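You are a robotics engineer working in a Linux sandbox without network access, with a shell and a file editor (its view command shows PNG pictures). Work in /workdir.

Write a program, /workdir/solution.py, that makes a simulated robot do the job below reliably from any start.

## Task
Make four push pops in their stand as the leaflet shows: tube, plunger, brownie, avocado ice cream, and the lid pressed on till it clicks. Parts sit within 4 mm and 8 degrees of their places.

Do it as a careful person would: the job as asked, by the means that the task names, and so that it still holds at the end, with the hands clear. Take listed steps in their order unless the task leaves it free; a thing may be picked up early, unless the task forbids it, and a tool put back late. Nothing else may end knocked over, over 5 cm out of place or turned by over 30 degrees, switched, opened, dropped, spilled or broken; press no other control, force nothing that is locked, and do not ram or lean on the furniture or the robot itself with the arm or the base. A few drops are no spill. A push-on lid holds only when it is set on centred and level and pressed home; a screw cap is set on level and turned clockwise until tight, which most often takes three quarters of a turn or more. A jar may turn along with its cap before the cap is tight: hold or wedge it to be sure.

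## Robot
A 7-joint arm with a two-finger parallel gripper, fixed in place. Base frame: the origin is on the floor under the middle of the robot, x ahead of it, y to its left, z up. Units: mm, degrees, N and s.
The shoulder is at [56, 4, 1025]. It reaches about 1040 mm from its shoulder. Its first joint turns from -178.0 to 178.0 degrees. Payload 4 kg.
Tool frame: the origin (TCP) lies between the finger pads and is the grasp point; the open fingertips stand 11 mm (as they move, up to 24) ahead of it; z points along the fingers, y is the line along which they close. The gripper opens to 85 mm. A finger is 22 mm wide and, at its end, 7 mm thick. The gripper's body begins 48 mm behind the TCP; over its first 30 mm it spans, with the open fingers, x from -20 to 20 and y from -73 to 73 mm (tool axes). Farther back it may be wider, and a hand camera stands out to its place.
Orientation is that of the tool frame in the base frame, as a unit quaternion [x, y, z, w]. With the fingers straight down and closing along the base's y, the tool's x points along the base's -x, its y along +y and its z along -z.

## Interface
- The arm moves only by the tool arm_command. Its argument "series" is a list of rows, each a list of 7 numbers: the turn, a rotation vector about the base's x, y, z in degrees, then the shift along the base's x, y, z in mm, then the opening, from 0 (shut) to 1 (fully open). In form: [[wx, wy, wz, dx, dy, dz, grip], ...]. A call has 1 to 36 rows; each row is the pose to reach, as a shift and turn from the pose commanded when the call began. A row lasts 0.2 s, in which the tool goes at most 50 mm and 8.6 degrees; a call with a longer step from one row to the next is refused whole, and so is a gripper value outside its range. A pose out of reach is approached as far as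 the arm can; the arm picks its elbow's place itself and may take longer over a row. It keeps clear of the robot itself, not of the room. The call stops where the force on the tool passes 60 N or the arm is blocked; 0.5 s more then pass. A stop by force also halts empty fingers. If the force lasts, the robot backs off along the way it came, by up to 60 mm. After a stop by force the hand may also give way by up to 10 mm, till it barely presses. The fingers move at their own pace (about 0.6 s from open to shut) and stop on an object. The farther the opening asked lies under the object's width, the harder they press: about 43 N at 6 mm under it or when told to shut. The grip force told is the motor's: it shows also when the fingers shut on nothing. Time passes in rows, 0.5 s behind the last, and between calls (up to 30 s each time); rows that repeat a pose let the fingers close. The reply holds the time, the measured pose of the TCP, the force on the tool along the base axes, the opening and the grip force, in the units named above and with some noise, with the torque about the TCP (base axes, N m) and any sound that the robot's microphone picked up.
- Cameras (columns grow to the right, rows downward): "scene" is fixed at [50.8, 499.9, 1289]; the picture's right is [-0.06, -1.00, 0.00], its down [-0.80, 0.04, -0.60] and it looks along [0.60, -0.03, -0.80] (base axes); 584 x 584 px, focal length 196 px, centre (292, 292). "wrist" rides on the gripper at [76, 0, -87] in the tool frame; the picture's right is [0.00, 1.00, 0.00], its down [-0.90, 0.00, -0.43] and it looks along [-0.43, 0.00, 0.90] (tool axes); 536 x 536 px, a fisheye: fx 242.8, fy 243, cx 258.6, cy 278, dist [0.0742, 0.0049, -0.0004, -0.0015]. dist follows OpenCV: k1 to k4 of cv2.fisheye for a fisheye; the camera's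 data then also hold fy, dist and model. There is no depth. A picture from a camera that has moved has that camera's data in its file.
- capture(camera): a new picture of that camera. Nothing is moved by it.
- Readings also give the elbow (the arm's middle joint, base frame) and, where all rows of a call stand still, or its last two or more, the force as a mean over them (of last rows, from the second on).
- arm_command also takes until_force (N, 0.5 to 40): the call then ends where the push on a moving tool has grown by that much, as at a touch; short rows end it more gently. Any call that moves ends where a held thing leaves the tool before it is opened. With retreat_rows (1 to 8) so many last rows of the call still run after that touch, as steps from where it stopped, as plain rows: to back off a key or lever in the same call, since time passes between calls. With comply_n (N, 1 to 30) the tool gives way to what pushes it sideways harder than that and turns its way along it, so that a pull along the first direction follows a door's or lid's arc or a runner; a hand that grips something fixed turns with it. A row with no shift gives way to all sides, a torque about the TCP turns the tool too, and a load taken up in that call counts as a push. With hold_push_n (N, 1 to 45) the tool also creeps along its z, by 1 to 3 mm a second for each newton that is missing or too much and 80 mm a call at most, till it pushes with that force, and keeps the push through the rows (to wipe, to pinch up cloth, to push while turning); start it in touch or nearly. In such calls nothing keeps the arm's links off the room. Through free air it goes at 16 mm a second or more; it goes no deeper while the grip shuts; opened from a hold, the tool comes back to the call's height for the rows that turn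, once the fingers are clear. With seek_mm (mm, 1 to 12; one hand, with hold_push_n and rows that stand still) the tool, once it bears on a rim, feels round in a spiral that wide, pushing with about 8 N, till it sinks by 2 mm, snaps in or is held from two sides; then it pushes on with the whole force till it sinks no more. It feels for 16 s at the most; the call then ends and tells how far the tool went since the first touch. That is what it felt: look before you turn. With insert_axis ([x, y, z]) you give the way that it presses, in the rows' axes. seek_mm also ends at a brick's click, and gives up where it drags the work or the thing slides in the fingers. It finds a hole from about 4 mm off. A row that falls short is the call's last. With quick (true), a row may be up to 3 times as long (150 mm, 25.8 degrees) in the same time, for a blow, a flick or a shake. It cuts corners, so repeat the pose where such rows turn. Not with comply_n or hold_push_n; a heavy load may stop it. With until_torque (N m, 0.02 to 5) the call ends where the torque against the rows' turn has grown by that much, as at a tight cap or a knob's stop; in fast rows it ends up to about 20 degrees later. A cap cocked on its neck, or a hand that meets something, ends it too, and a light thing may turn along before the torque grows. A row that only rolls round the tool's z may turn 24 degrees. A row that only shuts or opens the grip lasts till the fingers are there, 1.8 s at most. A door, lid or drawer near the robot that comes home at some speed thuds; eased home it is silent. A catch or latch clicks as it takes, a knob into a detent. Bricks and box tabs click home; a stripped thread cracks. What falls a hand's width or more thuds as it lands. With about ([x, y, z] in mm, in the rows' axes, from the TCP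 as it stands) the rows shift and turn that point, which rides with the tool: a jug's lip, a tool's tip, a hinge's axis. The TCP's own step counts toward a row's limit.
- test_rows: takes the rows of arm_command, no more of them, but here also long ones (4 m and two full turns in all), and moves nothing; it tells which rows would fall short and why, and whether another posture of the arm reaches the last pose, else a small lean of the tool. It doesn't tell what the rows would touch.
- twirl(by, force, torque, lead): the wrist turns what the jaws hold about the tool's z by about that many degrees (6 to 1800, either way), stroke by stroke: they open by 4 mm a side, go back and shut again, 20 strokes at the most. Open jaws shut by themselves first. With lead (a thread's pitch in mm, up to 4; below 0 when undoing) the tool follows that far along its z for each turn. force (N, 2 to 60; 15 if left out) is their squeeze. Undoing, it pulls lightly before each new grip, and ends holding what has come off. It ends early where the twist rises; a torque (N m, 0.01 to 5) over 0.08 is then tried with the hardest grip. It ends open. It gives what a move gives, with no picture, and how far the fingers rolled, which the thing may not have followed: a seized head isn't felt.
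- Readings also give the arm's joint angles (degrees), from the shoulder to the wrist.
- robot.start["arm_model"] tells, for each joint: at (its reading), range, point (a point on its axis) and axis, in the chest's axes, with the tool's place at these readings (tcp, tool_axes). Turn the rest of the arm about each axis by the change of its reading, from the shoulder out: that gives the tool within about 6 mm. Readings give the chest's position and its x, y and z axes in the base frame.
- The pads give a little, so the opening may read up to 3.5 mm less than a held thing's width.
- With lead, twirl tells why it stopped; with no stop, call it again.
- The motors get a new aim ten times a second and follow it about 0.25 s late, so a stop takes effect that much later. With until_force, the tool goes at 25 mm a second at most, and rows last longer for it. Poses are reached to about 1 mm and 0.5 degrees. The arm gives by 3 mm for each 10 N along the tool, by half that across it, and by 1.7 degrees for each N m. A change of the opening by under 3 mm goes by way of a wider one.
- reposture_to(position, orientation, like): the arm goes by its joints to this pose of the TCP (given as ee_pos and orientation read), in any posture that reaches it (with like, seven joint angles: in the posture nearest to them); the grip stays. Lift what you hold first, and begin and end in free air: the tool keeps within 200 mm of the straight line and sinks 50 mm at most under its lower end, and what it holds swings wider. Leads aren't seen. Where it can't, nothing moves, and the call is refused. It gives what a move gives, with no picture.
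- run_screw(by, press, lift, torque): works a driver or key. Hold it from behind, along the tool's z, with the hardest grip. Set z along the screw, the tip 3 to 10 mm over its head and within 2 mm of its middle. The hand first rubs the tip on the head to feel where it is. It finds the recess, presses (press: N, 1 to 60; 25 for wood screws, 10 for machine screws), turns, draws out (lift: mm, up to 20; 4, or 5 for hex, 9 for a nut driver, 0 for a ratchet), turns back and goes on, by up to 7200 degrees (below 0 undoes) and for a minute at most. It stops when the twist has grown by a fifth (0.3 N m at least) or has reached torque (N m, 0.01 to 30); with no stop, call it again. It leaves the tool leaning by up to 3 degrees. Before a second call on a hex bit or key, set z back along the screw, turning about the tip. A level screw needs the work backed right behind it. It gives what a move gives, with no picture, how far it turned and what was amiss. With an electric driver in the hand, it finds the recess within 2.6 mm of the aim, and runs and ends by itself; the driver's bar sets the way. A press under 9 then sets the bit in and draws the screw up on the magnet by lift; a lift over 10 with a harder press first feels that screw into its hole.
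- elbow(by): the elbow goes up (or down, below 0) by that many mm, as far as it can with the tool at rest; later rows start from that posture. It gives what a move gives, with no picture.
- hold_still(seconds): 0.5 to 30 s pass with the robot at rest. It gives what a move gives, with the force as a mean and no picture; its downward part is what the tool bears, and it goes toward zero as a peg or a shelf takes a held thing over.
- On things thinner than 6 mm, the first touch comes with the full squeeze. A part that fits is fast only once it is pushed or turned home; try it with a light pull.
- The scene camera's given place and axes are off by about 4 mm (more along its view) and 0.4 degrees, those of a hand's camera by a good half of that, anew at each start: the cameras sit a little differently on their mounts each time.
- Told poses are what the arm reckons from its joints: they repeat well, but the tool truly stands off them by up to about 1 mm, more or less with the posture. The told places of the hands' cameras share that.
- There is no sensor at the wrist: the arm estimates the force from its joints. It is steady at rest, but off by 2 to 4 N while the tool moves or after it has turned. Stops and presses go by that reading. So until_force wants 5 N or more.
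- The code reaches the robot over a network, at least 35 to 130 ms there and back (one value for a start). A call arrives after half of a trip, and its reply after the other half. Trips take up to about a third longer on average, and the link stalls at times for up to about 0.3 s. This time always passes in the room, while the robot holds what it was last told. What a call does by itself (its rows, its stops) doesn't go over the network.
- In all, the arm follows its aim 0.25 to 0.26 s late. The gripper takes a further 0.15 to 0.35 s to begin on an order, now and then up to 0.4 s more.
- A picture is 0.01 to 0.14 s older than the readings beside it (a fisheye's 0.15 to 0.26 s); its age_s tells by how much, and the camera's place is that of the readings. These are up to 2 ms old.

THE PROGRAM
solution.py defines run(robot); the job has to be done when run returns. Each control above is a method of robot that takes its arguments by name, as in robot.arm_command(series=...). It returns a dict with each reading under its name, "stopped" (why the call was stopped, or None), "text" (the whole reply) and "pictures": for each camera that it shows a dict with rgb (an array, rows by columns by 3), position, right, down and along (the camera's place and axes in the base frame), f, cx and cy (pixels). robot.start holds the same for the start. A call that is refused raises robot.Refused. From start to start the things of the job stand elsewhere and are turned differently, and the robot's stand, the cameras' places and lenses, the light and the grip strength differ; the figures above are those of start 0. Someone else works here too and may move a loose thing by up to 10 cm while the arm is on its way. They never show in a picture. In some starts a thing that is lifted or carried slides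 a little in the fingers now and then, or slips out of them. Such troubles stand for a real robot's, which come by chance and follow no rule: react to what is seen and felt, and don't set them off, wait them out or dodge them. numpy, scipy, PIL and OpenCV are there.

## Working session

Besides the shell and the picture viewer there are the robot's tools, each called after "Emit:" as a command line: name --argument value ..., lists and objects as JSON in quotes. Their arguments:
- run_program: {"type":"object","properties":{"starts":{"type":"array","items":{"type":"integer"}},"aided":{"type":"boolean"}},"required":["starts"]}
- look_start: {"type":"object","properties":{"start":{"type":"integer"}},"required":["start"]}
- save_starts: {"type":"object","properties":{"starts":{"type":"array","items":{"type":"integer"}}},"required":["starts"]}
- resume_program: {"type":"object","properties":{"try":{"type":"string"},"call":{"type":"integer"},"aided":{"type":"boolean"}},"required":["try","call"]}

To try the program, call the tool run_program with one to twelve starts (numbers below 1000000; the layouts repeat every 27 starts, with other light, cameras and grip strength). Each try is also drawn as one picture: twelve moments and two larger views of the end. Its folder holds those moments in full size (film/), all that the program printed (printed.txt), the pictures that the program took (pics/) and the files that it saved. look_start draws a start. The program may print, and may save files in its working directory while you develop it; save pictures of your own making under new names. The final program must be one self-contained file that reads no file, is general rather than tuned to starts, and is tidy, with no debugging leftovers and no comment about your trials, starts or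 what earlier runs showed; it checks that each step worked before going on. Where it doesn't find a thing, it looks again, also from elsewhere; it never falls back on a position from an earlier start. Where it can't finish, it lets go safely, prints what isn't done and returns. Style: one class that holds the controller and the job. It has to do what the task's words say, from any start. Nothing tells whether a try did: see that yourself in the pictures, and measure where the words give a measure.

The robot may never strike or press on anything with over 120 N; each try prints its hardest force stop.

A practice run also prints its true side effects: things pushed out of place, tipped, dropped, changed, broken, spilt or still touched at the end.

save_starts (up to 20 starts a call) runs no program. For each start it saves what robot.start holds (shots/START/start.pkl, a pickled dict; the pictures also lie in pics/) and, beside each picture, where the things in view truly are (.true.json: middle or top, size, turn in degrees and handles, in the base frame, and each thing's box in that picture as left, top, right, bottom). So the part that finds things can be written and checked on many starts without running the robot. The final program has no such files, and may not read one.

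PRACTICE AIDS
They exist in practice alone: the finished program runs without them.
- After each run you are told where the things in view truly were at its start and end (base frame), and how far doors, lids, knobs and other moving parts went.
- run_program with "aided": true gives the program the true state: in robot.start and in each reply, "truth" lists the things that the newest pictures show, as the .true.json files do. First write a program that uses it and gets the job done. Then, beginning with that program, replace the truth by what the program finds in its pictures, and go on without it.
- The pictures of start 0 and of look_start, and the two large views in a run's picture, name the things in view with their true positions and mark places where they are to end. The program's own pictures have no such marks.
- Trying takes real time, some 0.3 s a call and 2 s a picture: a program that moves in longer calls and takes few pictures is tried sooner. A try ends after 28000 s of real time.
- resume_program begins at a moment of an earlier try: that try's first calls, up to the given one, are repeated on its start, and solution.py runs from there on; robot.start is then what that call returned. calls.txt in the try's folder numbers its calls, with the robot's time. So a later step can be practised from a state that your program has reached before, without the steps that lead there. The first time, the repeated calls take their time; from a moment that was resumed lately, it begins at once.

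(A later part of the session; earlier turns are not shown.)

```bash
cd /workdir && cat src/40_see.py
```

```text
    # Pictures

    def look(self, camera="wrist"):
        self.read(self.robot.hold_still(seconds=0.5))
        return self.view_of(self.robot.capture(camera=camera)["pictures"][camera])

    def view_of(self, picture):
        rgb = np.asarray(picture["rgb"], np.float32)
        tone = np.log(blur(rgb, 0.7) + 10) @ TONES
        view = Record(told_eye=np.array(picture["position"], float),
                      told_axes=np.array([picture[name] for name in ("right", "down", "along")], float),
                      focal=np.float32([picture["f"], picture.get("fy", picture["f"])]),
                      middle=np.float32([picture["cx"], picture["cy"]]),
                      dist=picture["dist"] if picture.get("model") == "fisheye" else None,
                      rgb=blur(rgb, 0.5), tone=tone, edges=edge_field(tone), likeness={}, width=self.width)
        self.situate(view)
        if self.stand is None:
            colours = tone[view.depth > 0]
        else:
            points = level_grid(self.stand.centre, self.stand.yaw, (-220, 150), (-400, 400), 10) + TABLE * UP
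            pixels = project(view, points)
            colours = sample(tone, pixels)[in_sight(view, points, pixels)]
        colours = colours[np.all(np.abs(colours - self.wood) < [0.8, 0.2, 0.1], 1)]
        view.wood = np.median(colours, 0) if len(colours) > 50 else self.wood
        return view

    def situate(self, view):
        """Give a view its corrected place, and how far each of its pixels can see."""
        error = self.mount_error * (view.dist is not None)
        view.eye = view.told_eye + error[:3] @ view.told_axes
        view.axes = turn(error[3:]) @ view.told_axes
        height, width = view.tone.shape[:2]
        view.depth = np.full((height, width), 3000, np.float32)
        if view.dist is None:
            return
        pixels = np.dstack(np.meshgrid(np.arange(width), np.arange(height)))
        directions = rays(view, pixels[::2, ::2] + 0.5)
        for solid in self.solids("stand", "rack", "leaflet"):
            local = directions @ solid.axes + 1e-9
            middle, extent = (solid.centre - view.eye) @ solid.axes / local, solid.half / np.abs(local)
            near, far = (middle - extent).max(-1), (middle + extent).min(-1)
            depth = np.float32(np.where((near < far) & (near > 0), near + 6, 3000))
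            view.depth = np.minimum(view.depth, cv2.resize(depth, (width, height), interpolation=cv2.INTER_NEAREST))
        sections = finger_sections(view.width)
        for side in (-1, 1):
            corners = np.array([[(s * x, side * y, z) for s in (-1, 0, 1) for y in (inner, outer)]
                                for x, inner, outer, z in sections])
            shown = project(view, (corners - self.camera_place) @ self.camera_axes.T @ view.told_axes + view.told_eye)
            for pair in zip(shown, shown[1:]):
                cv2.fillConvexPoly(view.depth, cv2.convexHull(np.int32(np.vstack(pair))), 0)
        view.depth[(np.linalg.norm(pixels - view.middle, axis=-1) > 288) | (pixels[..., 1] > 412)] = 0
        view.depth = cv2.erode(view.depth, np.ones((5, 5)), borderType=cv2.BORDER_CONSTANT, borderValue=0)

    # The room

    def solids(self, *names):
        return [solid for name in names for solid in self.fixtures.get(name, [])]

    def spot(self, ahead, left, height):
        """A point given from the stand's middle; ahead is away from the robot."""
        return self.stand.centre + turn(self.stand.yaw * UP) @ [ahead, left, height]

    def set_stand(self, centre, yaw):
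        if heading(yaw) @ (centre - self.shoulder) < 0:
            yaw += 180
        self.stand = Record(centre=centre * [1, 1, 0], yaw=wrap(yaw))
        self.fixtures["stand"] = [block(self.spot(0, 0, TABLE), turn(yaw * UP), half)
                                  for half in ([34, 158, SOCKET_FLOOR - TABLE], [48, 165, 14])]

    def sight_stand(self, views):
        """Place the stand roughly by its colour."""
        grid = level_grid(self.shoulder, 0.0, (-300, 1000), (-900, 900), 10)
        pink = np.max([mosaic([view], [likeness(view, "stand")], grid + 805 * UP) for view in views], 0)
        score, centre, yaw = best_placing(grid, [(pink, border(18, 150)), (-pink, border(75, 200))], range(-90, 90, 3))
        if score > 0.2:
            self.set_stand(centre, yaw)
        return score > 0.2

    def find_stand(self, views):
        """Place the stand by the rims of its sockets."""
        grid = level_grid(self.stand.centre, self.stand.yaw, (-200, 200), (-300, 300), 2)
        pink = mosaic(views, [likeness(view, "stand") for view in views], grid + SOCKET_FLOOR * UP)
        lines = mosaic(views, [np.linalg.norm(view.edges, axis=2) for view in views], grid + SOCKET_RIM * UP)
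        rims = circle(SOCKETS[:, None] * [0, 1, 0], UP, 28.7, 40)[0].reshape(-1, 3)
        score, centre, yaw = best_placing(grid, [(pink, border(31, 154)), (-pink, border(46, 170)), (2 * lines, rims)],
                                          self.stand.yaw + np.arange(-24, 24, 0.75))
        if score > 1.2:
            self.set_stand(centre, yaw)
        return score

    def socket_edges(self, shift, swell):
        """The sockets' holes and rims, with the stand moved by (x, y, yaw) and their radii swollen."""
        middles = self.stand.centre + [*shift[:2], 0] + SOCKETS[:, None] * heading(self.stand.yaw + 90 + shift[2])
        circles = [circle(middles + height * UP, np.tile(UP, (4, 1)), radius, 24) for height, radius in
                   ((SOCKET_FLOOR, 8.9 + swell[0]), (SOCKET_RIM, 27.2 - swell[1]), (SOCKET_RIM, 30.2 + swell[1]))]
        return [np.concatenate(column, 1).reshape(-1, 3) for column in zip(*circles)] + [True]

    def calibrate(self, views):
        """Fit the stand's place and the camera's place on its mount together."""
        def model(x):
            edges = self.socket_edges(x[6:9], x[9:])
            return [(Record(**{**vars(view), "eye": view.told_eye + x[:3] @ view.told_axes,
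                               "axes": turn(x[3:6]) @ view.told_axes}), *edges) for view in views]

        def middles(x):
            return np.concatenate([project(*shown[:2]).reshape(4, -1, 2).mean(1) for shown in model(x)])

        spread = np.array([8, 8, 8, 1, 1, 1, 20, 20, 5, 0.3, 0.3])
        shifts = np.float32(np.mgrid[-14:15, -14:15].reshape(2, -1).T)
        support = []
        for view, points, tangents, _ in model(0 * spread):
            pixels, normals = trace(view, points, tangents)
            shifted = edge_support(view, pixels + shifts[:, None], normals) * in_sight(view, points, pixels)
            support.extend(shifted.reshape(len(shifts), 4, -1).mean(2).T)
        gaps, clear = shifts[np.argmax(support, 1)], np.max(support, 1) > 0.35
        slopes = np.stack([(middles(0.05 * step) - middles(0 * step))[clear].ravel() / 0.05 for step in np.eye(11)], 1)
        rough = robust_step(slopes, gaps[clear].ravel(), 1, 0 * spread, spread, (30, 8, 4, 2, 1, 1))
        x = rough + fit_edges(lambda step: model(rough + step), spread, (1.5, 1.5, 1.5, 1, 1))
        self.mount_error = x[:6]
        self.set_stand(self.stand.centre + [x[6], x[7], 0], self.stand.yaw + x[8])
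        for view in views:
            self.situate(view)

    def find_fixtures(self, views):
        """Place the table, the wall, the rack, the tray and the leaflet."""
        grid = level_grid(self.stand.centre, self.stand.yaw, (-420, 520), (-640, 640), 4)

        def laid(what, height):
            return mosaic(views, [likeness(view, what) for view in views], grid + height * UP)

        def row(ahead, left):
            return np.stack(np.broadcast_arrays(ahead, left, 0), -1)

        yaws = self.stand.yaw + np.arange(-30, 30.1, 1.5)
        wood, grey, red = laid("wood", TABLE), laid("grey", TABLE + 4), laid("rack", RACK_TOP)
        holes = mosaic(views, [np.clip(blur(view.tone[..., 0], 4) - view.tone[..., 0], 0, 0.3) for view in views],
                       grid + RACK_TOP * UP)
        _, centre, yaw = best_placing(grid, [(red, border(19, 134)), (-red, border(34, 149)),
                                             (3 * holes * blur(red, 2), row(0, SOCKETS))], yaws)
        self.fixtures["rack"] = [self.fit_block(views, centre, yaw, [24, 140, RACK_TOP - TABLE])]

        _, centre, yaw = best_placing(grid, [(grey, border(140, 70)), (wood, border(158, 88))], yaws)
        self.tray = self.fit_block(views, centre, yaw, [150, 80, 12])
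        self.fixtures["tray"] = [
            block(self.tray.centre + side * self.tray.axes @ offset, self.tray.axes, half) for side in (-1, 1)
            for offset, half in (([147, 0, 0], [5, 80, 13]), ([0, 77, 0], [150, 5, 13]))]

        ground = np.where(distance(grid + TABLE * UP, [self.tray]) < 5, np.float32(1), wood - grey)
        light = mosaic(views, [view.tone[..., 0] - view.wood[0] for view in views], grid + TABLE * UP)
        length, depth = np.arange(60, 800, 8), np.arange(10, 520, 8)
        _, corner, yaw = best_placing(grid, [(ground, row(depth, 6)), (-ground, row(depth, -6)),
                                             (ground, row(depth, 20)), (-ground, row(depth, -40)),
                                             (3 * light, row(6, length)), (-3 * light, row(-6, length))], yaws)
        self.table = self.fit_block(views, corner + turn(yaw * UP) @ [345, 600, 0], yaw, [345, 600, 0])
        self.fixtures["wall"] = [block(self.table.centre - 1118 * self.table.axes[:, 1], self.table.axes,
                                       [3000, 500, 3000])]

        foot = np.arange(-204, 205, 8)
        _, centre, yaw = best_placing(grid, [(-ground, row(6, foot)), (ground, row(-6, foot)),
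                                             (0.3 * grey, row(8, [-203, 203])), (0.3 * wood, row(8, [-220, 220]))], yaws)

        def sheet(x):
            axes = turn((yaw + x[2]) * UP) @ turn([0, -62, 0])
            return block(centre + [x[0], x[1], TABLE] + axes @ [150, 0, -70], axes, [150, 211, 70])

        self.fixtures["leaflet"] = [sheet(fit_edges(lambda x: [(view, *top_edges(sheet(x)), True) for view in views],
                                                    [5, 5, 2], (8, 6, 4, 3, 2)))]
        for view in views:
            self.situate(view)

    def fit_block(self, views, centre, yaw, half):
        """A block on the table, set by the edges of its top."""
        def placed(x):
            return block(centre + [x[0], x[1], TABLE], turn((yaw + x[2]) * UP), half)

        return placed(fit_edges(lambda x: [(view, *top_edges(placed(x)), True) for view in views], [4, 4, 2]))

    def find_clutter(self, views):
        """Put posts over whatever else stands on the table."""
        grid = level_grid(self.stand.centre, self.stand.yaw, (-300, 400), (-420, 640), 4)
        known = self.solids("stand", "rack", "leaflet", "wall") + [self.tray] + [s for part in self.loose for s in rods(part)]
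        unknown = (distance(grid + (TABLE + 10) * UP, known) > 22) & (self.table_margin(grid) > 10)
        self.fixtures["clutter"] = []
        other = [1 - likeness(view, "wood") for view in views]
        filled = blur(mosaic(views, other, grid + (TABLE + 15) * UP, doubt=0.05), 2) > 0.8
        for place in grid[::5, ::5][(filled & unknown)[::5, ::5]]:
            if distance(place + (RACK_TOP + 30) * UP, known) > 15:
                self.fixtures["clutter"].append(Record(centre=place + TABLE * UP, axis=UP, half=np.array([22.0, 80.0])))

    def table_margin(self, points):
        return (self.table.half - np.abs((points - self.table.centre) @ self.table.axes))[..., :2].min(-1)

    def stand_shift(self, view):
        """How far the stand seems shifted in this view, and how well its edges then fit."""
        plate, rims = top_edges(self.fixtures["stand"][0]), self.socket_edges(np.zeros(3), np.zeros(2))
        shown = np.concatenate([np.arange(72) >= (48 if parts else 0) for parts in self.seated])
        points, tangents = (np.vstack([plate[index], rims[index][shown]]) for index in (0, 1))
        shift = fit_edges(lambda x: [(view, points + x, tangents, True)], [2, 2, 0.5], (3, 2, 1.5, 1.5))
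        pixels, normals = trace(view, points + shift, tangents)
        seen = in_sight(view, points + shift, pixels)
        return shift, edge_support(view, pixels, normals)[seen].sum() / (seen.sum() + 1)

    # The parts

    def guesses(self, kind, seed, count):
        """Random poses in which a part may rest near a point."""
        axis = unit(self.random.normal(size=(count, 3)))
        if kind == "plunger":
            axis[::3] = unit(unit(axis[::3] * [1, 1, 0]) + 0.28 * UP)
        else:
            axis[::3], axis[1::3] = unit(axis[::3] * [1, 1, 0]), UP
        centre = seed + self.random.normal(size=(count, 3)) * [6, 6, 8]
        _, half, radius = SHAPES[kind][0]
        centre += axis * self.random.uniform(-0.7, 0.7, (count, 1)) * half
        centre[::2, 2] = TABLE + 1 + (half * np.abs(axis[:, 2]) + radius * np.hypot(axis[:, 0], axis[:, 1]))[::2]
        return centre, axis

    def plausibility(self, views, kind, centre, axis):
        """Resemblance, less a charge for sinking into what bears the part, or for floating."""
        edges, inside, outside = resemblance(views, kind, centre, axis)
        colour = 0.1 + 0.9 * ramp(inside, 0, 0.9) * (0.45 + 0.55 * ramp(inside - outside, 0, 0.5))
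        points = corners(kind, centre, axis)
        over_table = points[..., 2] - TABLE
        gaps = np.minimum(over_table, distance(points, self.solids("rack", "stand", "leaflet", "wall")))
        amiss = np.maximum(gaps.min(1) - 8, 0) + np.maximum(-3 - gaps[:, :24].min(1), 0)
        return (edges + 0.15) / 1.15 * colour - np.minimum(0.015 * amiss, 0.25)

    def search(self, views, kind, centre, axis, rounds=(4, 2.5, 1.5, 1)):
        """Breed the best of these poses until one fits the views."""
        for size in rounds:
            best = np.repeat(np.argsort(-self.plausibility(views, kind, centre, axis))[:12], 25)
            scale = size * (np.arange(len(best)) % 25 > 0)[:, None]
            centre = centre[best] + scale * self.random.normal(size=(len(best), 3)) * 0.7
            axis = unit(axis[best] + scale * self.random.normal(size=(len(best), 3)) * 0.03 * (np.arange(len(best)) % 3 > 0)[:, None])
        best = np.argmax(self.plausibility(views, kind, centre, axis))
        return Record(kind=kind, centre=centre[best], axis=axis[best])

    def refine(self, views, part, shifts, leans, reaches=(3, 2, 1.5, 1.5)):
        """A part fitted to the edges; the lengths of the shifts and leans tell how free it is."""
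        shifts, leans = np.reshape(shifts, (-1, 3)), np.reshape(leans, (-1, 3))

        def posed(x):
            return Record(kind=part.kind, centre=part.centre + x[:len(shifts)] @ unit(shifts),
                          axis=unit(part.axis + np.radians(x[len(shifts):]) @ unit(leans)))

        def model(x):
            now = posed(x)
            return [(view, *(column[0] for column in outline(now.kind, now.centre[None], now.axis[None], view.eye, 60)))
                    for view in views]

        return self.rated(views, posed(fit_edges(model, np.linalg.norm([*shifts, *leans], axis=1), reaches)))

    def rated(self, views, part):
        part.score = self.plausibility(views, part.kind, part.centre[None], part.axis[None])[0]
        return part

    def identify(self, views, kind, seed):
        """The best pose of a part of this kind near a point, from the views that show it best."""
        near = seed + 14 * np.vstack([np.eye(3), -np.eye(3)])
        worth = [in_sight(view, near, project(view, near)).mean() / np.linalg.norm(view.eye - seed) for view in views]
        views = [views[index] for index in np.argsort(worth)[::-1][:5] if worth[index] >= 0.15 * max(worth)]
        part = self.search(views, kind, *self.guesses(kind, seed, 2400 if kind == "plunger" else 900))
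        return self.settle(views, self.refine(views, part, 4 * np.eye(3), 8 * np.array(across(part.axis))))

    def settle(self, views, part):
        """Tell a part's top from its bottom, and set it flat on the table or the tray if it stands so."""
        half = SHAPES[part.kind][0][1]
        if part.kind == "tube":
            ends = part.centre + np.array([[-half], [half]]) * part.axis
            discs = circle(ends, np.array([part.axis] * 2), 15, 12)[0]
            clouding = mosaic(views, [view.wood[1] - view.tone[..., 1] for view in views], discs).mean(1)
            upside_down = part.axis[2] < 0 if abs(part.axis[2]) > 0.9 else clouding[1] > clouding[0]
        else:
            upside_down = part.kind != "plunger" and part.axis[2] < 0
        part.axis = -part.axis if upside_down else part.axis
        level = self.floor_under(part.centre) + half
        if abs(part.axis[2]) > 0.997 and abs(part.centre[2] - level) < 3.5:
            part = Record(kind=part.kind, centre=np.r_[part.centre[:2], level], axis=np.sign(part.axis[2]) * UP, score=part.score)
        return part

    def floor_under(self, point):
        return TRAY_FLOOR if distance(point * [1, 1, 0] + TABLE * UP, [self.tray]) < 0 else TABLE

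    def agreement(self, view, part):
        """The share of a part's outline that a view can see, and how well edges and colour there fit it."""
        points, tangents, facing = outline(part.kind, part.centre[None], part.axis[None], view.eye, 60)
        pixels, normals = trace(view, points, tangents)
        seen = facing & in_sight(view, points, pixels)
        colour = resemblance([view], part.kind, part.centre[None], part.axis[None])[1, 0]
        return seen.sum() / facing.sum(), edge_support(view, pixels, normals)[seen].sum() / (seen.sum() + 1), colour

    def confirm(self, view, part):
        """A loose part as this view shows it; None if it is not there, and the part itself if hidden."""
        sight = part.centre + np.arange(25, 200, 8)[:, None] * unit(view.eye - part.centre)
        others = [solid for other in self.loose + sum(self.seated, []) if other is not part for solid in rods(other)]
        if (np.linalg.norm(view.eye - part.centre) > 450 or self.agreement(view, part)[0] < 0.6
                or distance(sight, others + self.solids("clutter")).min() < 2):
            return part
        swivel = [6 * unit(np.cross(part.axis, UP))] if abs(part.axis[2]) < 0.95 else []
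        seen = self.refine([view], part, np.diag([4, 4, 0.2]), swivel, (4, 3, 2, 1.5))
        _, edges, colour = self.agreement(view, seen)
        return seen if edges > 0.3 and colour > 0.3 else None

    def measure_held(self, view, held):
        """The held part in the tool's frame, as this view shows it."""
        pose = (self.position, self.axes)
        x, y, z = self.axes.T
        expected = carried(held, pose)
        pitch = np.cross(y, expected.axis)
        steady = self.refine([view], expected, [1.0 * x, 0.3 * y, 0.7 * z], [0.4 * pitch])
        draws = self.random.normal(size=(3, 3000, 1)) * np.linspace(0.1, 1, 3000)[:, None]
        axis = unit(expected.axis + 0.25 * draws[0] * pitch)
        centre = expected.centre + 6 * (draws[1] * x + draws[2] * z)
        best = np.argmax(resemblance([view], held.kind, centre, axis)[0])
        slid = self.refine([view], Record(kind=held.kind, centre=centre[best], axis=axis[best]),
                           [3 * x, 0.3 * y, 3 * z], [6 * pitch, 0.5 * y])
        seen = slid if self.agreement(view, slid)[1] > self.agreement(view, steady)[1] + 0.08 else steady
        shown = project(view, corners(seen.kind, seen.centre[None], seen.axis[None])[0, :24])
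        cv2.fillConvexPoly(view.depth, cv2.convexHull(np.int32(shown + 0.1 * (shown - shown.mean(0)))), 0)
        return in_tool(seen, pose)

    def chances(self, views, kind, known):
        """Points over the table, and how much a part of this kind seems to be at each."""
        grid = level_grid(self.stand.centre, self.stand.yaw, (-400, 480), (-520, 700), 4)
        points = grid + (TABLE + np.array([3, 20, 38, 55, 74]))[:, None, None, None] * UP
        colour = mosaic(views, [likeness(view, kind) for view in views], points, doubt=0.5)
        free = (distance(points, self.fixtures["stand"]) > 4) & (distance(points, self.fixtures["leaflet"]) > 12)
        chance = np.array([blur(level, 2) for level in colour])
        if kind in ("tube", "plunger"):
            around = [np.roll(np.where(free, chance, 2), np.int32(10.5 * heading(a)[:2]), (1, 2)) for a in range(0, 360, 30)]
            chance = np.minimum(chance, 1) * (chance - np.maximum(around[:6], around[6:]).min(0) / 2
                                              - np.minimum(around, chance).mean(0) / 2)
            lines = mosaic(views, [blur(np.sum(view.edges ** 2, 2), 1) for view in views], points, doubt=0.5)
            in_tray = distance(grid, [block(self.tray.centre, self.tray.axes, [128, 58, 999])])
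            chance *= np.where(in_tray < 24, 0.3, 1)
            chance[1] += (blur(lines[1], 3) - 0.15) * (in_tray < 0)
            if kind == "tube":
                off_rim = np.abs(np.hypot(*np.mgrid[-9:10, -9:10]) - 6.2)
                ring = (off_rim < 0.5) / np.sum(off_rim < 0.5) - (off_rim < 2.5) / np.sum(off_rim < 2.5)
                chance[2] += 4 * np.maximum(np.minimum(*(cv2.filter2D(lines[end], -1, ring) for end in (0, -1))), 0)
        chance *= free & (distance(points, [solid for part in known for solid in rods(part)]) > 10)
        chance *= distance(grid + TABLE * UP, [self.table]) < 20
        return points, chance * ramp(np.linalg.norm(grid - self.stand.centre, axis=-1), 750, 400)

    def find_parts(self, views, kind, count, known=()):
        """Up to so many loose parts of this kind, other than the known ones."""
        points, chance = self.chances(views, kind, known)
        found = []
        for _ in range(10 + 4 * count):
            cell = np.unravel_index(np.argmax(chance), chance.shape)
            if chance[cell] < 0.02 or sum(part.score > SURE for part in found) >= count:
                break
            part = self.identify(views, kind, points[cell])
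            chance *= np.linalg.norm(points - points[cell], axis=-1) > 20
            rivals = [other for other in found if np.linalg.norm(other.centre - part.centre) < 28]
            if part.score > max([LIKELY] + [other.score for other in rivals]):
                found = [other for other in found if np.linalg.norm(other.centre - part.centre) >= 28] + [part]
                if part.score > SURE:
                    chance *= distance(points, rods(part)) > 12
        return sorted(found, key=lambda part: -part.score)[:count]
```

```bash
cd /workdir && cat src/60_job.py dev/tail.py dev/off.py dev/common.py dev/show.py build.sh
```

```text
    # Keeping track of the table

    def survey_views(self, turned=0.0):
        return [self.look_from(self.hub(self.spot(ahead, left, 0), self.stand.yaw + yaw + turned, height))
                for ahead, left, yaw, height in SURVEY]

    def get_bearings(self):
        """Find the stand, then everything round it."""
        views = [self.view_of(picture) for picture in self.robot.start["pictures"].values()]
        if not self.sight_stand(views):
            return False
        overview = self.look_from(self.hub(self.spot(-70, 0, 0), self.stand.yaw, 1080))
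        self.find_stand([overview])
        self.wood = overview.wood
        views = [overview] + self.survey_views()
        self.calibrate(views)
        self.find_fixtures(views)
        self.take_stock(views)
        self.find_clutter(views)
        return True

    def missing(self, kind):
        return len(SOCKETS) - sum(part.kind == kind for part in self.loose + sum(self.seated, []))

    def take_stock(self, views):
        for kind in reversed(SEATS):
            if self.missing(kind) > 0:
                self.loose += self.find_parts(views, kind, self.missing(kind), self.loose + sum(self.seated, []))

    def keep_track(self, view, around):
        """Strike out the parts near a point that this view no longer shows; False if there are any."""
        kept = [part for part in self.loose
                if np.linalg.norm(part.centre - around) > 220 or self.confirm(view, part) is not None]
        unchanged, self.loose = len(kept) == len(self.loose), kept
        return unchanged

    def look_again(self, around):
        """Look for the missing parts round a point and, failing that, all over the table."""
        self.set_opening(85)
        if around is not None:
            yaw = bearing(around - self.shoulder)
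            views = [self.look_from(self.hub(around + turn(yaw * UP) @ offset, yaw))
                     for offset in ([-150, 0, 0], [-30, -110, 0], [40, 0, 0], [-30, 110, 0])]
            self.take_stock(views)
        if around is None or any(self.missing(kind) > 0 for kind in SEATS):
            self.loose = []
            self.take_stock(self.survey_views(self.random.uniform(-25, 25)))

    # Handling the parts

    def holds(self, width):
        return abs(self.width - width + 1) < 4

    def matched(self, pose, held, part):
        """The tool pose nearest to this one that brings the held part to where the other part is."""
        axes = turn(swing(pose[1] @ held.axis, part.axis)) @ pose[1]
        return part.centre - axes @ held.centre, axes

    def pick_up(self, pick):
        """Grip a part and bring it up to the hub; False if it has moved or did not come along."""
        part, route = pick.part.beside, pick.route
        self.set_opening(85)
        if not self.keep_track(self.look_from(route[0]), part.centre):
            self.look_again(part.centre)
            return False
        self.opening = pick.width + pick.play
        if not self.move(*route[1:]):
            self.move(route[0])
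            return False
        view = self.look()
        seen = self.confirm(view, part)
        if not self.keep_track(view, part.centre):
            self.move(*route[-2::-1])
            self.look_again(part.centre)
            return False
        moved = np.linalg.norm(seen.centre - part.centre) > 4 or angle(seen.axis, part.axis) > 5
        part.centre, part.axis = seen.centre, seen.axis
        pose = self.matched(pick.pose, pick.held, part)
        arrived = not moved and self.move(raised(pose, 30)) and self.move(pose, step=5, until_force=9)
        if arrived:
            self.set_opening(max(pick.width - 12, 0))
        if arrived and self.holds(pick.width):
            self.move(raised(pose, 30), step=12)
        else:
            self.set_opening(pick.width + pick.play)
        self.move(*route[::-1])
        if moved:
            return False
        self.loose = [other for other in self.loose if other is not part]
        if not self.holds(pick.width):
            self.move(route[0])
            self.look_again(part.centre)
            return False
        return True

    def put_down(self, put, socket):
        """Bring the held part to its place, on the table or in a socket, and let it go."""
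        kind, route = put.part.kind, put.route
        if self.travel(route[0]) and self.move(*route[1:]) and self.holds(put.width):
            view = self.look()
            held = self.measure_held(view, put.held)
            target = Record(centre=carried(put.held, put.pose).centre, axis=put.part.axis)
            if socket is not None:
                target.centre = target.centre + self.stand_shift(view)[0]
            pose = self.matched(put.pose, held, target)
            if socket is not None and kind not in ("tube", "lid"):
                tips = pose[0][2] + fingertip(put.width) * pose[1][2, 2] - 11 * abs(pose[1][2, 0])
                pose = (pose[0] + (TUBE_RIM + 2 - tips) * UP, pose[1])
            elif socket is not None:
                pose = (pose[0] - (2.5 if kind == "lid" else 0.5) * UP, pose[1])
            self.move((pose[0] + HOVER * UP, pose[1]), (pose[0] + 25 * UP, pose[1]), step=20)
            self.move(pose, step=3, until_force=14 if kind == "lid" else 7)
            self.set_opening(put.width + put.play)
            self.move(raised(self.aim, 30), step=15)
            self.move(*route[::-1])
        else:
            self.move(self.hub(self.position, tool_yaw(self.axes)))
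        if socket is None:
            self.loose.append(Record(kind=kind, centre=put.part.centre - 1.5 * UP, axis=put.part.axis))
        elif not self.inspect(kind, socket):
            self.look_again(put.part.centre)

    def inspect(self, kind, socket):
        """Look whether a part sits in its place, and note it there if it does."""
        self.set_opening(85)
        seat = self.spot(0, SOCKETS[socket], SEATS[kind])
        yaw = bearing(seat - self.shoulder)
        views = [self.look_from(self.hub(seat + ahead * heading(yaw), yaw, 965)) for ahead in (-25, -110)]
        for view in views:
            view.eye = view.eye - self.stand_shift(view)[0]
        for name in dict.fromkeys(["tube", kind]):
            seat[2] = SEATS[name]
            centres = seat + self.random.uniform(-4, 4, (300, 3)) * [1, 1, 0]
            best = np.argmax(resemblance(views, name, centres, 0 * centres + UP)[0])
            part = self.refine(views, Record(kind=name, centre=centres[best], axis=UP), np.diag([2, 2, 0.2]), [], (2, 1.5, 1.5))
            if name != kind:
                self.seated[socket][0] = part
        if np.mean([self.agreement(view, part)[1] for view in views]) < 0.2:
            return False
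        self.seated[socket].append(part)
        return True

    # The job

    def next_plan(self, kind, sockets):
        puts = {socket: self.put_options(kind, socket) for socket in sockets}
        parts = [part for part in self.loose if part.kind == kind]
        plan = self.plan(parts, puts)
        if plan and plan.cost < 3.5:
            return plan
        for part in parts:
            detour = self.detour(part, puts)
            if detour and (plan is None or detour.cost + 0.5 < plan.cost):
                return detour
        return plan

    def work(self):
        if not self.get_bearings():
            return
        for layer, kind in enumerate(SEATS):
            for _ in range(12):
                sockets = [socket for socket, parts in enumerate(self.seated) if len(parts) == layer]
                if not sockets:
                    break
                plan = self.next_plan(kind, sockets)
                if plan is None:
                    break
                if self.pick_up(plan.pick):
                    self.put_down(plan.put, plan.socket)
        print([len(parts) for parts in self.seated])


def run(robot):
    PushPopMaker(robot).work()


# ---- development logging ----
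import pickle, time, traceback
np.set_printoptions(precision=1, suppress=True, linewidth=200)
LOG = open('log.txt', 'w'); EV = []
def log(*a): print(*a, file=LOG, flush=True)
class Spy:
    def __init__(s, r): s.r = r; s.start = r.start; s.Refused = r.Refused; s.n = 0; s.pic = 0; s.truth = None
    def __getattr__(s, name):
        def call(**kw):
            s.n += 1
            try: o = getattr(s.r, name)(**kw)
            except s.r.Refused as e: log('  #%d REFUSED' % s.n, name, str(e)[:200]); raise
            if name == 'capture': s.pic = s.n; s.truth = o.get('truth'); return o
            ex = [l[:160] for l in o['text'].split('\n') if l.split(':')[0] not in ('t','ee_pos','orientation','wrist_force','torque','width','gripper_force','joint angles','elbow','chest position','chest axes','mean force','stops so far') and 'joints allow' not in l]
            if ex: log('  #%d' % s.n, name, ex, 'z', o['ee_pos'][2], 'F', o['wrist_force'], 'w', o['width'])
            return o
        return call
def lean_of(h): return round(float(np.degrees(np.arctan2(h.axis[0], -h.axis[2]))), 1)
class Dev(PushPopMaker):
    def uv(s, p): return ((p - s.stand.centre) @ turn(s.stand.yaw * UP)).round(1)
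    def ev(s, tag, view, *parts): EV.append((tag, view.no, view.eye.copy(), view.axes, [(p.kind, p.centre.copy(), p.axis.copy()) for p in parts]))
    def view_of(s, p): v = super().view_of(p); v.no = s.robot.pic; return v
    def take_stock(s, views):
        old = list(s.loose); super().take_stock(views); new = [p for p in s.loose if not any(p is q for q in old)]
        log('STOCK #%d' % s.robot.n, len(views), 'missing', [s.missing(k) for k in SEATS], 'min score', min([round(p.score, 2) for p in new] + [1]))
        for p in new:
            if len(new) < 8 or p.score < .5: log('    ', p.kind, s.uv(p.centre), 'tilt %.0f sc %.2f' % (angle(p.axis, UP), p.score))
        for v in views: s.ev('stock', v, *s.loose)
    def next_plan(s, kind, sockets):
        t = time.time(); pickle.dump({k: v for k, v in vars(s).items() if k != 'robot'}, open('state%03d.pkl' % s.robot.n, 'wb'))
        p = super().next_plan(kind, sockets)
        log('PLAN #%d' % s.robot.n, kind, 'NONE' if p is None else '%s %s -> %s cost %.1f lean %s w %d+%d tilt %.0f' % (p.pick.part.kind, s.uv(p.pick.part.centre), p.socket if p.socket is not None else s.uv(p.put.part.centre), p.cost, lean_of(p.pick.held), p.pick.width, p.pick.play, angle(p.pick.pose[1][:, 2], -UP)), '%.0fs' % (time.time() - t))
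        return p
    def confirm(s, view, part):
        o = super().confirm(view, part)
        if o is None: log('  GONE #%d' % view.no, part.kind, s.uv(part.centre), np.round(s.agreement(view, part), 2).tolist()); s.ev('gone', view, part)
        return o
    def pick_up(s, pick):
        c = pick.part.beside.centre.copy(); o = super().pick_up(pick)
        log('  pick #%d' % s.robot.n, o, 'corr', pick.part.beside.centre - c, 'w', s.width); return o
    def measure_held(s, view, held):
        d = view.depth.copy(); o = super().measure_held(view, held); v = Record(**{**vars(view), 'depth': d}); P = [carried(h, (s.position, s.axes)) for h in (o, held)]
        log('  held #%d' % view.no, o.centre - held.centre, 'lean %.1f' % (lean_of(o) - lean_of(held)), np.round(s.agreement(v, P[0]), 2).tolist(), 'err', s.position - s.aim[0]); s.ev('held', view, *P); return o
    def stand_shift(s, view):
        o = super().stand_shift(view); log('    shift #%d' % view.no, o[0], '%.2f' % o[1]); return o
    def agreement(s, view, part):
        o = super().agreement(view, part); s_ = getattr(Dev, 'acc', None)
        if s_ is not None: s_.append(np.round(o, 2).tolist()); s.ev('seat', view, part)
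        return o
    def inspect(s, kind, socket):
        Dev.acc = []; o = super().inspect(kind, socket); a, Dev.acc = Dev.acc, None
        log('  seat #%d' % s.robot.n, kind, socket, 'OK' if o else 'BAD', a, *[s.uv(p.centre) - [0, SOCKETS[socket], SEATS[p.kind]] for p in s.seated[socket][:1] + s.seated[socket][1:][-1:]])
        c = s.spot(0, SOCKETS[socket], 0)
        if s.robot.truth: log('    true', [(t['name'][-5:], (t['centre'] - c).round(1).tolist(), t['tilt']) for t in s.robot.truth if np.linalg.norm((t['centre'] - c)[:2]) < 30])
        return o
def run(robot):
    m = Dev(Spy(robot)); t = time.time()
    try: m.work()
    except Exception: log(traceback.format_exc()); print('CRASH')
    log('END', [len(p) for p in m.seated], 'calls', m.robot.n, 't', m.reply['t'], 'real %.0f' % (time.time() - t)); pickle.dump(EV, open('ev.pkl', 'wb'))
import common as C, glob, pickle, time, sys
from common import grid, save, loadpic, standframe
from sol import *
import sol
np.set_printoptions(precision=2,suppress=True,linewidth=160)
SURV=(0,1,2,3,4,5,6,8,13,15,22,23)
def maker(s): return PushPopMaker(Record(start=C.start(s)))
def pics(s): return [loadpic(f) for f in sorted(glob.glob(f'/workdir/runs/008_start{s}/pics/*wrist.png'))[1:]]
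def truth(s): return pickle.load(open(f'/workdir/runs/008_start{s}/truth.pkl','rb'))
def rgb(view):
    l,w,g=cv2.split(view.tone); G=l+2*g/3; m=l-g/3
    return np.clip(np.exp(np.dstack([m+w/2,G,m-w/2]))-10,0,255).astype(np.uint8)
def prepared(s):
    m=maker(s); m.sight_stand([m.view_of(p) for p in m.robot.start['pictures'].values()])
    V=[m.view_of(p) for p in pics(s)]; m.find_stand(V[:1])
    for v in V: m.situate(v)
    m.calibrate(V); return m,V
def crop(view,centre,rad,pts=(),size=300,cols=((255,0,0),(0,0,255),(0,255,0),(255,255,0))):
    c=project(view,centre); r=rad*243/np.linalg.norm(centre-view.eye); k=size/(2*r)
    M=np.float32([[k,0,size/2-k*c[0]],[0,k,size/2-k*c[1]]]); im=cv2.warpAffine(rgb(view),M,(size,size),flags=cv2.INTER_CUBIC)
    for P,col in zip(pts,cols):
        for p in project(view,P).reshape(-1,2): cv2.circle(im,tuple(np.int32((M@[*p,1])*8)),9,col,-1,cv2.LINE_AA,3)
    return im
def topview(m,V,z=748,step=2):
    import warnings; warnings.simplefilter('ignore')
    G=level_grid(m.stand.centre,m.stand.yaw,(-330,400),(-520,600),step)[::-1,::-1]+z*UP; st=[]
    for v in V:
        px=project(v,G); im=sample(v.rgb,px); im[sample(v.depth,px)<1]=np.nan; st.append(im)
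    im=np.ascontiguousarray(np.nan_to_num(np.nanmedian(st,0)).astype(np.uint8))
    def px(P):
        d=(P-G[0,0])@turn(m.stand.yaw*UP); return np.int32(-d[...,1::-1]/step*8)
    for name,ss in m.fixtures.items():
        for b in ss:
            if len(b.half)==2: cv2.circle(im,px(b.centre),int(b.half[0]/step*8),(255,255,255),1,16,3); continue
            c=np.array([(-1,-1,1),(-1,1,1),(1,1,1),(1,-1,1)] if name!='leaflet' else [(-1,-1,-.97),(-1,1,-.97),(-1,1,1),(-1,-1,1)])
            cv2.polylines(im,[px(b.centre+(c*b.half)@b.axes.T)],True,(0,0,255),1,16,3)
    cv2.line(im,px((m.table.centre-m.table.axes@m.table.half)),px((m.table.centre-m.table.axes@m.table.half)+1000*m.table.axes[:,1]),(0,0,255),1,16,3)
    for p in m.loose:
        for lo,hi,r in SHAPES[p.kind]:
            for l in (lo,hi): cv2.polylines(im,[px(circle(p.centre+l*p.axis,p.axis,r,20)[0])],True,{'tube':(0,255,255),'plunger':(255,0,0)}.get(p.kind,(255,0,255)),1,16,3)
            cv2.line(im,px(p.centre+lo*p.axis),px(p.centre+hi*p.axis),(255,0,0),1,16,3)
    return im
def shape_pts(v,p,n=40):
    P,T,se=[c[0] for c in outline(p.kind,p.centre[None],p.axis[None],v.eye,n)]; return P[se&in_sight(v,P,project(v,P))]
def near_views(V,c,n): return sorted([v for v in V if in_sight(v,c[None],project(v,c[None]))[0]],key=lambda v:np.linalg.norm(v.eye-c))[:n]
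def why(m,p,by_stick=False,play=7,maxlean=80):
    w,pos,ax=grips(p,by_stick); tilt=angle(ax[...,2],-UP); roll=90-angle(ax[...,1],UP)
    room=np.minimum(*(joint_room(plain_posture(pos+h*UP-m.shoulder,ax)) for h in(0,HOVER)))
    ok=(tilt<81)&(abs(roll)<35)&(abs(LEANS)[:,None]<=maxlean); b=np.vstack([hand_balls(w+play),hand_balls(w)[:10]])
    G={k:m.clearance(pos[ok],ax[ok],b,v) for k,v in {**m.fixtures,'parts':[s for q in m.loose+sum(m.seated,[]) if q is not p for s in rods(q)]}.items()}
    G['floor']=np.where((pos[ok][:,2:]+ax[ok][:,2]@b[:,:3].T-b[:,3]).min(1)-740>1.9,50,-3); G['room']=room[ok]+1.5
    A=np.array(list(G.values())); i=np.argmax(A.min(0)); lean=(LEANS[:,None]+0*tilt)[ok][i]
    return f"{p.kind} {((p.centre-m.stand.centre)@turn(m.stand.yaw*UP)).round()} r{np.linalg.norm((p.centre-m.shoulder)[:2]):.0f} lean {lean} tilt {tilt[ok][i]:.0f} "+str({k:round(float(v[i]),1) for k,v in G.items() if v[i]<5})
import pickle,json,numpy as np,cv2
from PIL import Image
def project(p,P):
    P=np.asarray(P,float)
    R=np.array([p['right'],p['down'],p['along']],float)
    q=(P-np.asarray(p['position'],float))@R.T
    if p.get('model')=='fisheye':
        r=np.hypot(q[...,0],q[...,1])+1e-9
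        th=np.arctan2(r,q[...,2]); k=p['dist']; t2=th*th
        d=th*(1+t2*(k[0]+t2*(k[1]+t2*(k[2]+t2*k[3]))))
        return np.stack([p['cx']+p['f']*d*q[...,0]/r,p['cy']+p['fy']*d*q[...,1]/r],-1)
    z=np.maximum(q[...,2],1e-3)
    return np.stack([p['cx']+p['f']*q[...,0]/z,p['cy']+p['f']*q[...,1]/z],-1)
def truth(s):
    T=json.load(open(f'/workdir/shots/{s}/pics/000_scene.true.json'))['things']
    for t in json.load(open(f'/workdir/shots/{s}/pics/000_wrist.true.json'))['things']:
        if not any(t['centre']==u['centre'] for u in T): T.append(t)
    return T
def start(s): return pickle.load(open(f'/workdir/shots/{s}/start.pkl','rb'))
def standframe(T):
    st=[t for t in T if 'stand' in t['name']][0]
    c=np.array(st['centre'][:2]); a=np.radians(st['yaw']+90)
    u=np.array([np.cos(a),np.sin(a)])
    if u@c<0:u=-u
    return c,u,np.array([-u[1],u[0]])
def loadpic(path):
    path=path[:-4] if path.endswith('.png') else path
    p=json.load(open(path+'.json')); p['rgb']=np.array(Image.open(path+'.png').convert('RGB')); return p
def grid(ims,n):
    h=max(i.shape[0] for i in ims); w=max(i.shape[1] for i in ims)
    o=np.zeros((h*((len(ims)+n-1)//n),w*n,3),np.uint8)
    for k,i in enumerate(ims): o[k//n*h:k//n*h+i.shape[0],k%n*w:k%n*w+i.shape[1]]=i
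    return o
def save(name,im): Image.fromarray(im).save('/workdir/v/'+name+'.png')
import sys; sys.path.insert(0,'/workdir/dev')
from common import *
import glob
# show.py run out cols scale crop names...
run,out,cols,sc,crop=sys.argv[1:6]
d=glob.glob(f'/workdir/runs/{run}*')[0]
ims=[]
for n in sys.argv[6:]:
    f=sorted(glob.glob(f'{d}/pics/{int(n):03d}_*.png'))[0]
    im=np.array(Image.open(f).convert('RGB'))
    if crop!='-':
        a,b,c,e=map(int,crop.split(',')); im=im[b:e,a:c]
    im=cv2.resize(im,None,fx=float(sc),fy=float(sc),interpolation=cv2.INTER_CUBIC)
    cv2.putText(im,n,(5,20),0,0.6,(255,255,0),2); ims.append(im)
save(out,grid(ims,int(cols)))
#!/bin/bash
cd /workdir; cat src/*.py > dev/sol.py
if [ -n "$1" ]; then cat dev/sol.py "$@" > solution.py; fi
```

```bash
cd /workdir && cut -c1-260 runs/009_start0/log.txt | grep -v 'shift #'
```

```text
STOCK #33 11 missing [0, 0, 0, 0, 0] min score 0.53
PLAN #33 tube tube [-92.2  34.6 777. ] -> 0 cost 0.0 lean -0.0 w 50+14 tilt 0 6s
  pick #44 True corr [-0.4 -0.1  0. ] w 50.1
  held #48 [-0.1 -0.2 -0.1] lean 0.3 [0.79, 0.59, 1.44] err [0.  0.  0.3]
  seat #60 tube 0 OK [[1.0, 0.65, 0.87], [1.0, 0.66, 0.7]] [0.5 0.  0. ]
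    true [(' tube', [1.6, -1.1, 855.0], 0)]
PLAN #60 tube tube [-208.1  222.4  777. ] -> 2 cost 0.0 lean -0.0 w 50+14 tilt 0 3s
  pick #71 True corr [-0.3 -0.1  0. ] w 49.7
  held #75 [-0.1 -0.2 -0.5] lean 0.2 [0.77, 0.62, 1.46] err [ 0.1 -0.2  0.1]
  seat #87 tube 2 OK [[1.0, 0.65, 0.82], [1.0, 0.63, 0.85]] [ 0.1  0.  -0.1]
    true [(' tube', [1.3, -0.4, 855.0], 0)]
PLAN #87 tube tube [ 13.8 222.  777. ] -> 1 cost 0.0 lean -0.0 w 50+14 tilt 0 2s
  pick #98 True corr [-0.2  0.  -0. ] w 50.1
  held #102 [-0.4 -0.5  0.7] lean 0.2 [0.78, 0.48, 1.23] err [-0.2 -0.5  0.2]
  seat #114 tube 1 OK [[1.0, 0.65, 0.85], [1.0, 0.65, 0.74]] [ 0.4 -0.1  0. ]
    true [(' tube', [1.5, -0.7, 855.0], 0)]
PLAN #114 tube tube [223.  288.2 777. ] -> 3 cost 1.1 lean -30.0 w 50+14 tilt 30 1s
  pick #125 True corr [ 1.4  0.9 -0. ] w 50.1
  held #129 [-0.2 -0.2  0.6] lean 0.0 [0.77, 0.33, 1.76] err [-0.2 -0.2  0.1]
  seat #141 tube 3 OK [[1.0, 0.64, 0.98], [1.0, 0.67, 0.81]] [-0.2  0.1  0. ]
    true [(' tube', [0.2, -1.0, 855.0], 0)]
PLAN #141 plunger plunger [-133.8  200.5  762.2] -> 3 cost 2.3 lean -50.0 w 43+14 tilt 24 2s
  pick #152 True corr [ 0.6  0.  -0. ] w 42.4
  held #156 [-1.   0.8 -0.5] lean 0.2 [0.74, 0.66, 0.29] err [-0.3  0.1 -0.2]
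  seat #168 plunger 3 OK [[1.0, 0.77, 0.93], [1.0, 0.8, 0.93]] [-0.2  0.4  0.1] [-0.3  0.6  0. ]
    true [('unger', [1.2, -0.0, 797.0], 0), (' tube', [0.2, -1.0, 855.0], 0)]
PLAN #168 plunger plunger [-208.7 -111.5  762.1] -> 0 cost 2.8 lean 55.0 w 43+14 tilt 13 1s
  pick #179 True corr [-0.2 -0.  -0. ] w 42.4
  held #183 [-1.6  0.3  4. ] lean -6.2 [0.82, 0.78, 0.95] err [-0.2  0.1 -0.1]
  seat #195 plunger 0 OK [[1.0, 0.76, 0.92], [1.0, 0.83, 0.93]] [0.7 0.  0.1] [ 0.4 -0.8  0. ]
    true [(' tube', [1.6, -0.1, 855.0], 0), ('unger', [1.6, -1.1, 797.0], 0)]
PLAN #195 plunger plunger [-220.1  -40.8  761.2] -> 1 cost 1.6 lean 40.0 w 43+14 tilt 23 1s
  pick #206 True corr [-0.6 -0.1 -0. ] w 42.4
  held #210 [0.6 0.1 0.4] lean 0.0 [0.72, 0.72, 0.95] err [ 0.6 -0.1 -0.6]
  seat #222 plunger 1 OK [[1.0, 0.76, 0.93], [1.0, 0.83, 0.93]] [ 0.3 -0.1  0.1] [ 0.4 -0.6  0. ]
    true [(' tube', [1.5, -0.7, 855.0], 0), ('unger', [1.5, -0.7, 797.0], 0)]
PLAN #222 plunger plunger [ 69.3  51.9 761.9] -> [-120.   220.   763.2] cost 1.2 lean -75.0 w 7+14 tilt 1 21s
  pick #233 True corr [0.9 0.6 0. ] w 6.8
  held #237 [-0.   0.3  0.1] lean 0.0 [0.17, 0.67, 0.53] err [ 0.2  0.6 -0.3]
PLAN #242 plunger plunger [-120.   220.   761.7] -> 2 cost 1.3 lean -30.0 w 43+14 tilt 45 1s
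  pick #254 True corr [ 1.6  0.4 -0. ] w 42.0
  held #258 [-1.7  0.8 -0.9] lean 0.2 [0.72, 0.69, 0.47] err [-0.1 -0.4 -0.1]
  seat #270 plunger 2 OK [[1.0, 0.76, 0.93], [1.0, 0.82, 0.93]] [0.2 0.3 0.1] [0.1 1.1 0.1]
    true [(' tube', [1.3, -0.4, 855.0], 0), ('unger', [0.3, -0.4, 797.0], 0)]
PLAN #270 brownie brownie [ -71.2 -249.4  755. ] -> 0 cost 0.0 lean 0.0 w 42+14 tilt 0 4s
STOCK #295 4 missing [0, 0, 0, 0, 0] min score 0.72
     brownie [ -80.6 -300.7  755. ] tilt 0 sc 0.72
  pick #295 False corr [ 0.4  0.  -0.1] w 85.2
PLAN #295 brownie brownie [ -80.6 -300.7  755. ] -> 0 cost 0.0 lean -0.0 w 42+14 tilt 0 4s
  pick #306 True corr [ 0.  -0.4 -0.1] w 41.2
  held #310 [ 1.2 -0.1  0.5] lean 24.9 [0.68, 0.73, 0.91] err [ 0.6 -0.7 -0.1]
  seat #322 brownie 0 OK [[1.0, 0.3, 0.77], [1.0, 0.38, 0.93]] [-2.  -1.3  0. ] [-0.1 -0.1  0. ]
    true [(' tube', [1.6, -0.1, 855.0], 0), ('unger', [1.6, -1.1, 797.0], 0), ('round', [0.6, -1.1, 891.0], 23)]
PLAN #322 brownie brownie [ -92.  -112.4  751. ] -> 3 cost 0.0 lean -5.0 w 42+14 tilt 5 3s
  pick #333 True corr [ 0.2  0.5 -0.1] w 41.6
  held #337 [-4.6  0.5  5.9] lean 2.6 [0.7, 0.7, 0.92] err [ 0.1  0.2 -0.1]
  seat #349 brownie 3 OK [[1.0, 0.28, 0.65], [1.0, 0.4, 0.93]] [-3.  -0.3  0. ] [ 2.9 -2.4  0. ]
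    true [('unger', [1.2, -0.0, 797.0], 0), ('round', [1.2, -0.0, 893.0], 36), (' tube', [1.2, -0.0, 855.0], 0)]
PLAN #349 brownie brownie [-139.2 -229.2  755. ] -> 1 cost 0.5 lean -0.0 w 42+14 tilt 0 2s
  pick #360 True corr [ 1.  -0.  -0.1] w 41.6
  held #364 [ 1.  -0.   1.3] lean 25.2 [0.68, 0.73, 0.92] err [-0.1  0.1 -0. ]
  seat #376 brownie 1 OK [[1.0, 0.29, 0.83], [1.0, 0.35, 0.93]] [2.2 1.6 0. ] [-0.9  0.7  0. ]
    true [(' tube', [1.5, -0.7, 855.0], 0), ('unger', [1.5, -0.7, 797.0], 0), ('round', [0.5, -0.7, 891.0], 23)]
PLAN #376 brownie brownie [-150.  -388.9  751. ] -> 2 cost 0.9 lean -15.0 w 42+14 tilt 15 1s
  pick #387 True corr [-0.1  0.1 -0.1] w 41.2
  held #391 [-8.2  0.1  9.7] lean 4.7 [0.73, 0.62, 0.93] err [-0.5 -0.3  0.3]
  #393 arm_command ["stopped in row 9: the force on the tool changed by as much as was asked; the commanded pose now lies on the row's line, as far along as the tool got"] z 921.8 F [-1.8, -0.3, 2.6] w 41.2
  seat #403 brownie 2 OK [[1.0, 0.31, 0.64], [1.0, 0.38, 0.93]] [-1.4 -1.2  0. ] [ 3.  -2.6  0. ]
    true [(' tube', [1.3, -0.4, 855.0], 0), ('round', [1.3, -0.4, 892.0], 42), ('unger', [0.3, 0.6, 797.0], 0)]
PLAN #403 ice cream ice cream [  20.7 -283.2  759. ] -> 0 cost 0.0 lean -0.0 w 42+14 tilt 0 3s
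  pick #414 True corr [-0.7 -0.7 -0.1] w 41.6
  held #418 [-1.2  0.2  4. ] lean 1.6 [0.68, 0.64, 0.93] err [-0.4  0.3  0.2]
  seat #430 ice cream 0 OK [[1.0, 0.67, 0.93], [1.0, 0.77, 0.93]] [0.3 0.  0.1] [ 1.  -1.4 -0.1]
    true [(' tube', [1.6, -0.1, 855.0], 0), ('round', [2.6, -1.1, 870.0], 0), ('unger', [1.6, -1.1, 797.0], 0), ('round', [0.6, -1.1, 844.0], 0)]
PLAN #430 ice cream ice cream [-224.1 -385.6  755. ] -> 3 cost 0.2 lean -15.0 w 42+14 tilt 15 2s
  pick #441 True corr [-1.   0.7 -0.1] w 42.0
  held #445 [-5.4  0.4  5.7] lean 3.0 [0.7, 0.66, 0.91] err [-0.3 -0.3  0.6]
  #447 arm_command ["stopped in row 4: the force on the tool changed by as much as was asked; the commanded pose now lies on the row's line, as far along as the tool got"] z 945.6 F [-0.3, -0.3, -0.2] w 42.0
  seat #457 ice cream 3 OK [[1.0, 0.29, 0.93], [1.0, 0.52, 0.52]] [-1.1 -2.5  0. ] [-1.9  0.4  0. ]
    true [('unger', [1.2, -1.0, 797.0], 0), ('round', [13.2, 5.0, 914.0], 32), ('round', [1.2, -1.0, 891.0], 32), (' tube', [1.2, -0.0, 855.0], 0)]
PLAN #457 ice cream ice cream [ -69.5 -387.5  755. ] -> 2 cost 0.2 lean -15.0 w 42+14 tilt 15 2s
  pick #468 True corr [ 0.1 -0.1 -0.1] w 41.6
  held #472 [-4.4  0.5  3.7] lean -4.7 [0.68, 0.63, 0.93] err [ 0.1  0.  -0.2]
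  #474 arm_command ["stopped in row 3: the force on the tool changed by as much as was asked; the commanded pose now lies on the row's line, as far along as the tool got"] z 945.5 F [1.1, -0.1, -0.9] w 41.6
  #475 arm_command ['heard: thud'] z 946.5 F [1.5, -0.7, -2.6] w 51.2
  seat #484 ice cream 2 OK [[1.0, 0.39, 0.0], [1.0, 0.48, 0.0]] [-1.5 -1.1  0. ] [-3.2  2.1  0. ]
    true [(' tube', [1.3, -0.4, 855.0], 0), ('round', [1.3, -0.4, 890.0], 38), ('unger', [0.3, 0.6, 797.0], 0)]
PLAN #484 ice cream ice cream [ 172.4 -254.1  755. ] -> 1 cost 0.4 lean -20.0 w 42+14 tilt 20 1s
  pick #495 True corr [ 0.1  0.9 -0.1] w 41.2
  held #499 [-2.   0.6  2.4] lean -4.0 [0.66, 0.7, 0.93] err [-0.2  0.1 -0.2]
  seat #511 ice cream 1 OK [[1.0, 0.68, 0.93], [1.0, 0.74, 0.93]] [-0.6  0.1  0. ] [ 0.4  0.7 -0.1]
    true [(' tube', [0.5, -0.7, 855.0], 0), ('unger', [0.5, -0.7, 797.0], 0), ('round', [-0.5, -0.7, 844.0], 0)]
PLAN #511 lid lid [  9.4 308.9 745.5] -> 1 cost 0.0 lean -0.0 w 57+14 tilt 0 8s
  pick #522 True corr [-0.3 -0.9 -0.1] w 56.4
  held #526 [-0.4  0.6  0.3] lean -0.1 [0.76, 0.76, 0.93] err [-0.1  0.1 -0.1]
  #528 arm_command ['heard: snap'] z 903.5 F [0.1, -2.0, 2.9] w 56.4
  seat #538 lid 1 OK [[1.0, 0.81, 0.93], [1.0, 0.79, 0.87]] [-1.1  4.1  0. ] [-0.2  0.6 -0.2]
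    true [(' tube', [0.5, -0.7, 855.0], 0), ('unger', [0.5, -0.7, 797.0], 0), ('round', [-0.5, -0.7, 844.0], 0)]
PLAN #538 lid lid [-87.4 313.6 745.5] -> 0 cost 0.0 lean -0.0 w 57+14 tilt 0 6s
  pick #549 True corr [-0.3 -0.4 -0.1] w 56.8
  held #553 [-0.5  0.6  0.4] lean -0.2 [0.78, 0.69, 0.93] err [-0.1  0.1  0.3]
  #555 arm_command ['heard: snap'] z 904.0 F [-0.6, 0.6, 1.9] w 56.8
  seat #565 lid 0 OK [[1.0, 0.8, 0.93], [1.0, 0.8, 0.91]] [-3.   0.2  0.1] [ 0.1  0.5 -0.1]
    true [(' tube', [0.6, -0.1, 855.0], 0), ('round', [1.6, -1.1, 870.0], 0), ('unger', [0.6, -1.1, 797.0], 0), ('round', [-0.4, -1.1, 844.0], 0)]
PLAN #565 lid lid [-164.7  307.   745.5] -> 3 cost 0.1 lean -0.0 w 57+14 tilt 0 4s
  pick #576 True corr [ 0.4 -0.9 -0.1] w 56.4
  held #580 [-1.4 -0.1  0.4] lean -0.3 [0.76, 0.74, 0.93] err [ 0.4 -0.2  0.4]
  #582 arm_command ["stopped in row 7: the force on the tool changed by as much as was asked; the commanded pose now lies on the row's line, as far along as the tool got"] z 936.3 F [0.0, -1.1, 1.2] w 55.6
  seat #592 lid 3 OK [[1.0, 0.12, 0.29], [1.0, 0.35, 0.93]] [-1.4 -5.4  0. ] [-0.2  5.   0. ]
    true [('unger', [1.2, -1.0, 797.0], 0), ('round', [11.2, 7.0, 911.0], 37), ('round', [1.2, -1.0, 888.0], 37), (' tube', [1.2, -1.0, 855.0], 0)]
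PLAN #592 lid lid [121.2 289.7 745.5] -> 2 cost 0.3 lean -10.0 w 57+14 tilt 10 2s
  pick #603 True corr [ 1.2  1.2 -0.1] w 56.8
  held #607 [ 0.4 -0.3 -0.3] lean 0.0 [0.76, 0.69, 0.79] err [-0.   0.2  0.5]
  #609 arm_command ["stopped in row 6: the force on the tool changed by as much as was asked; the commanded pose now lies on the row's line, as far along as the tool got"] z 923.5 F [-2.0, -0.6, 1.2] w 56.8
  seat #619 lid 2 OK [[1.0, 0.42, 0.93], [1.0, 0.46, 0.93]] [-3.9  0.3  0. ] [-1.2 -1.2  0. ]
    true [(' tube', [1.3, -0.4, 855.0], 0), ('round', [1.3, -0.4, 891.0], 37), ('unger', [0.3, 0.6, 797.0], 0)]
END [5, 5, 5, 5] calls 619 t 1058.9 real 1339
```

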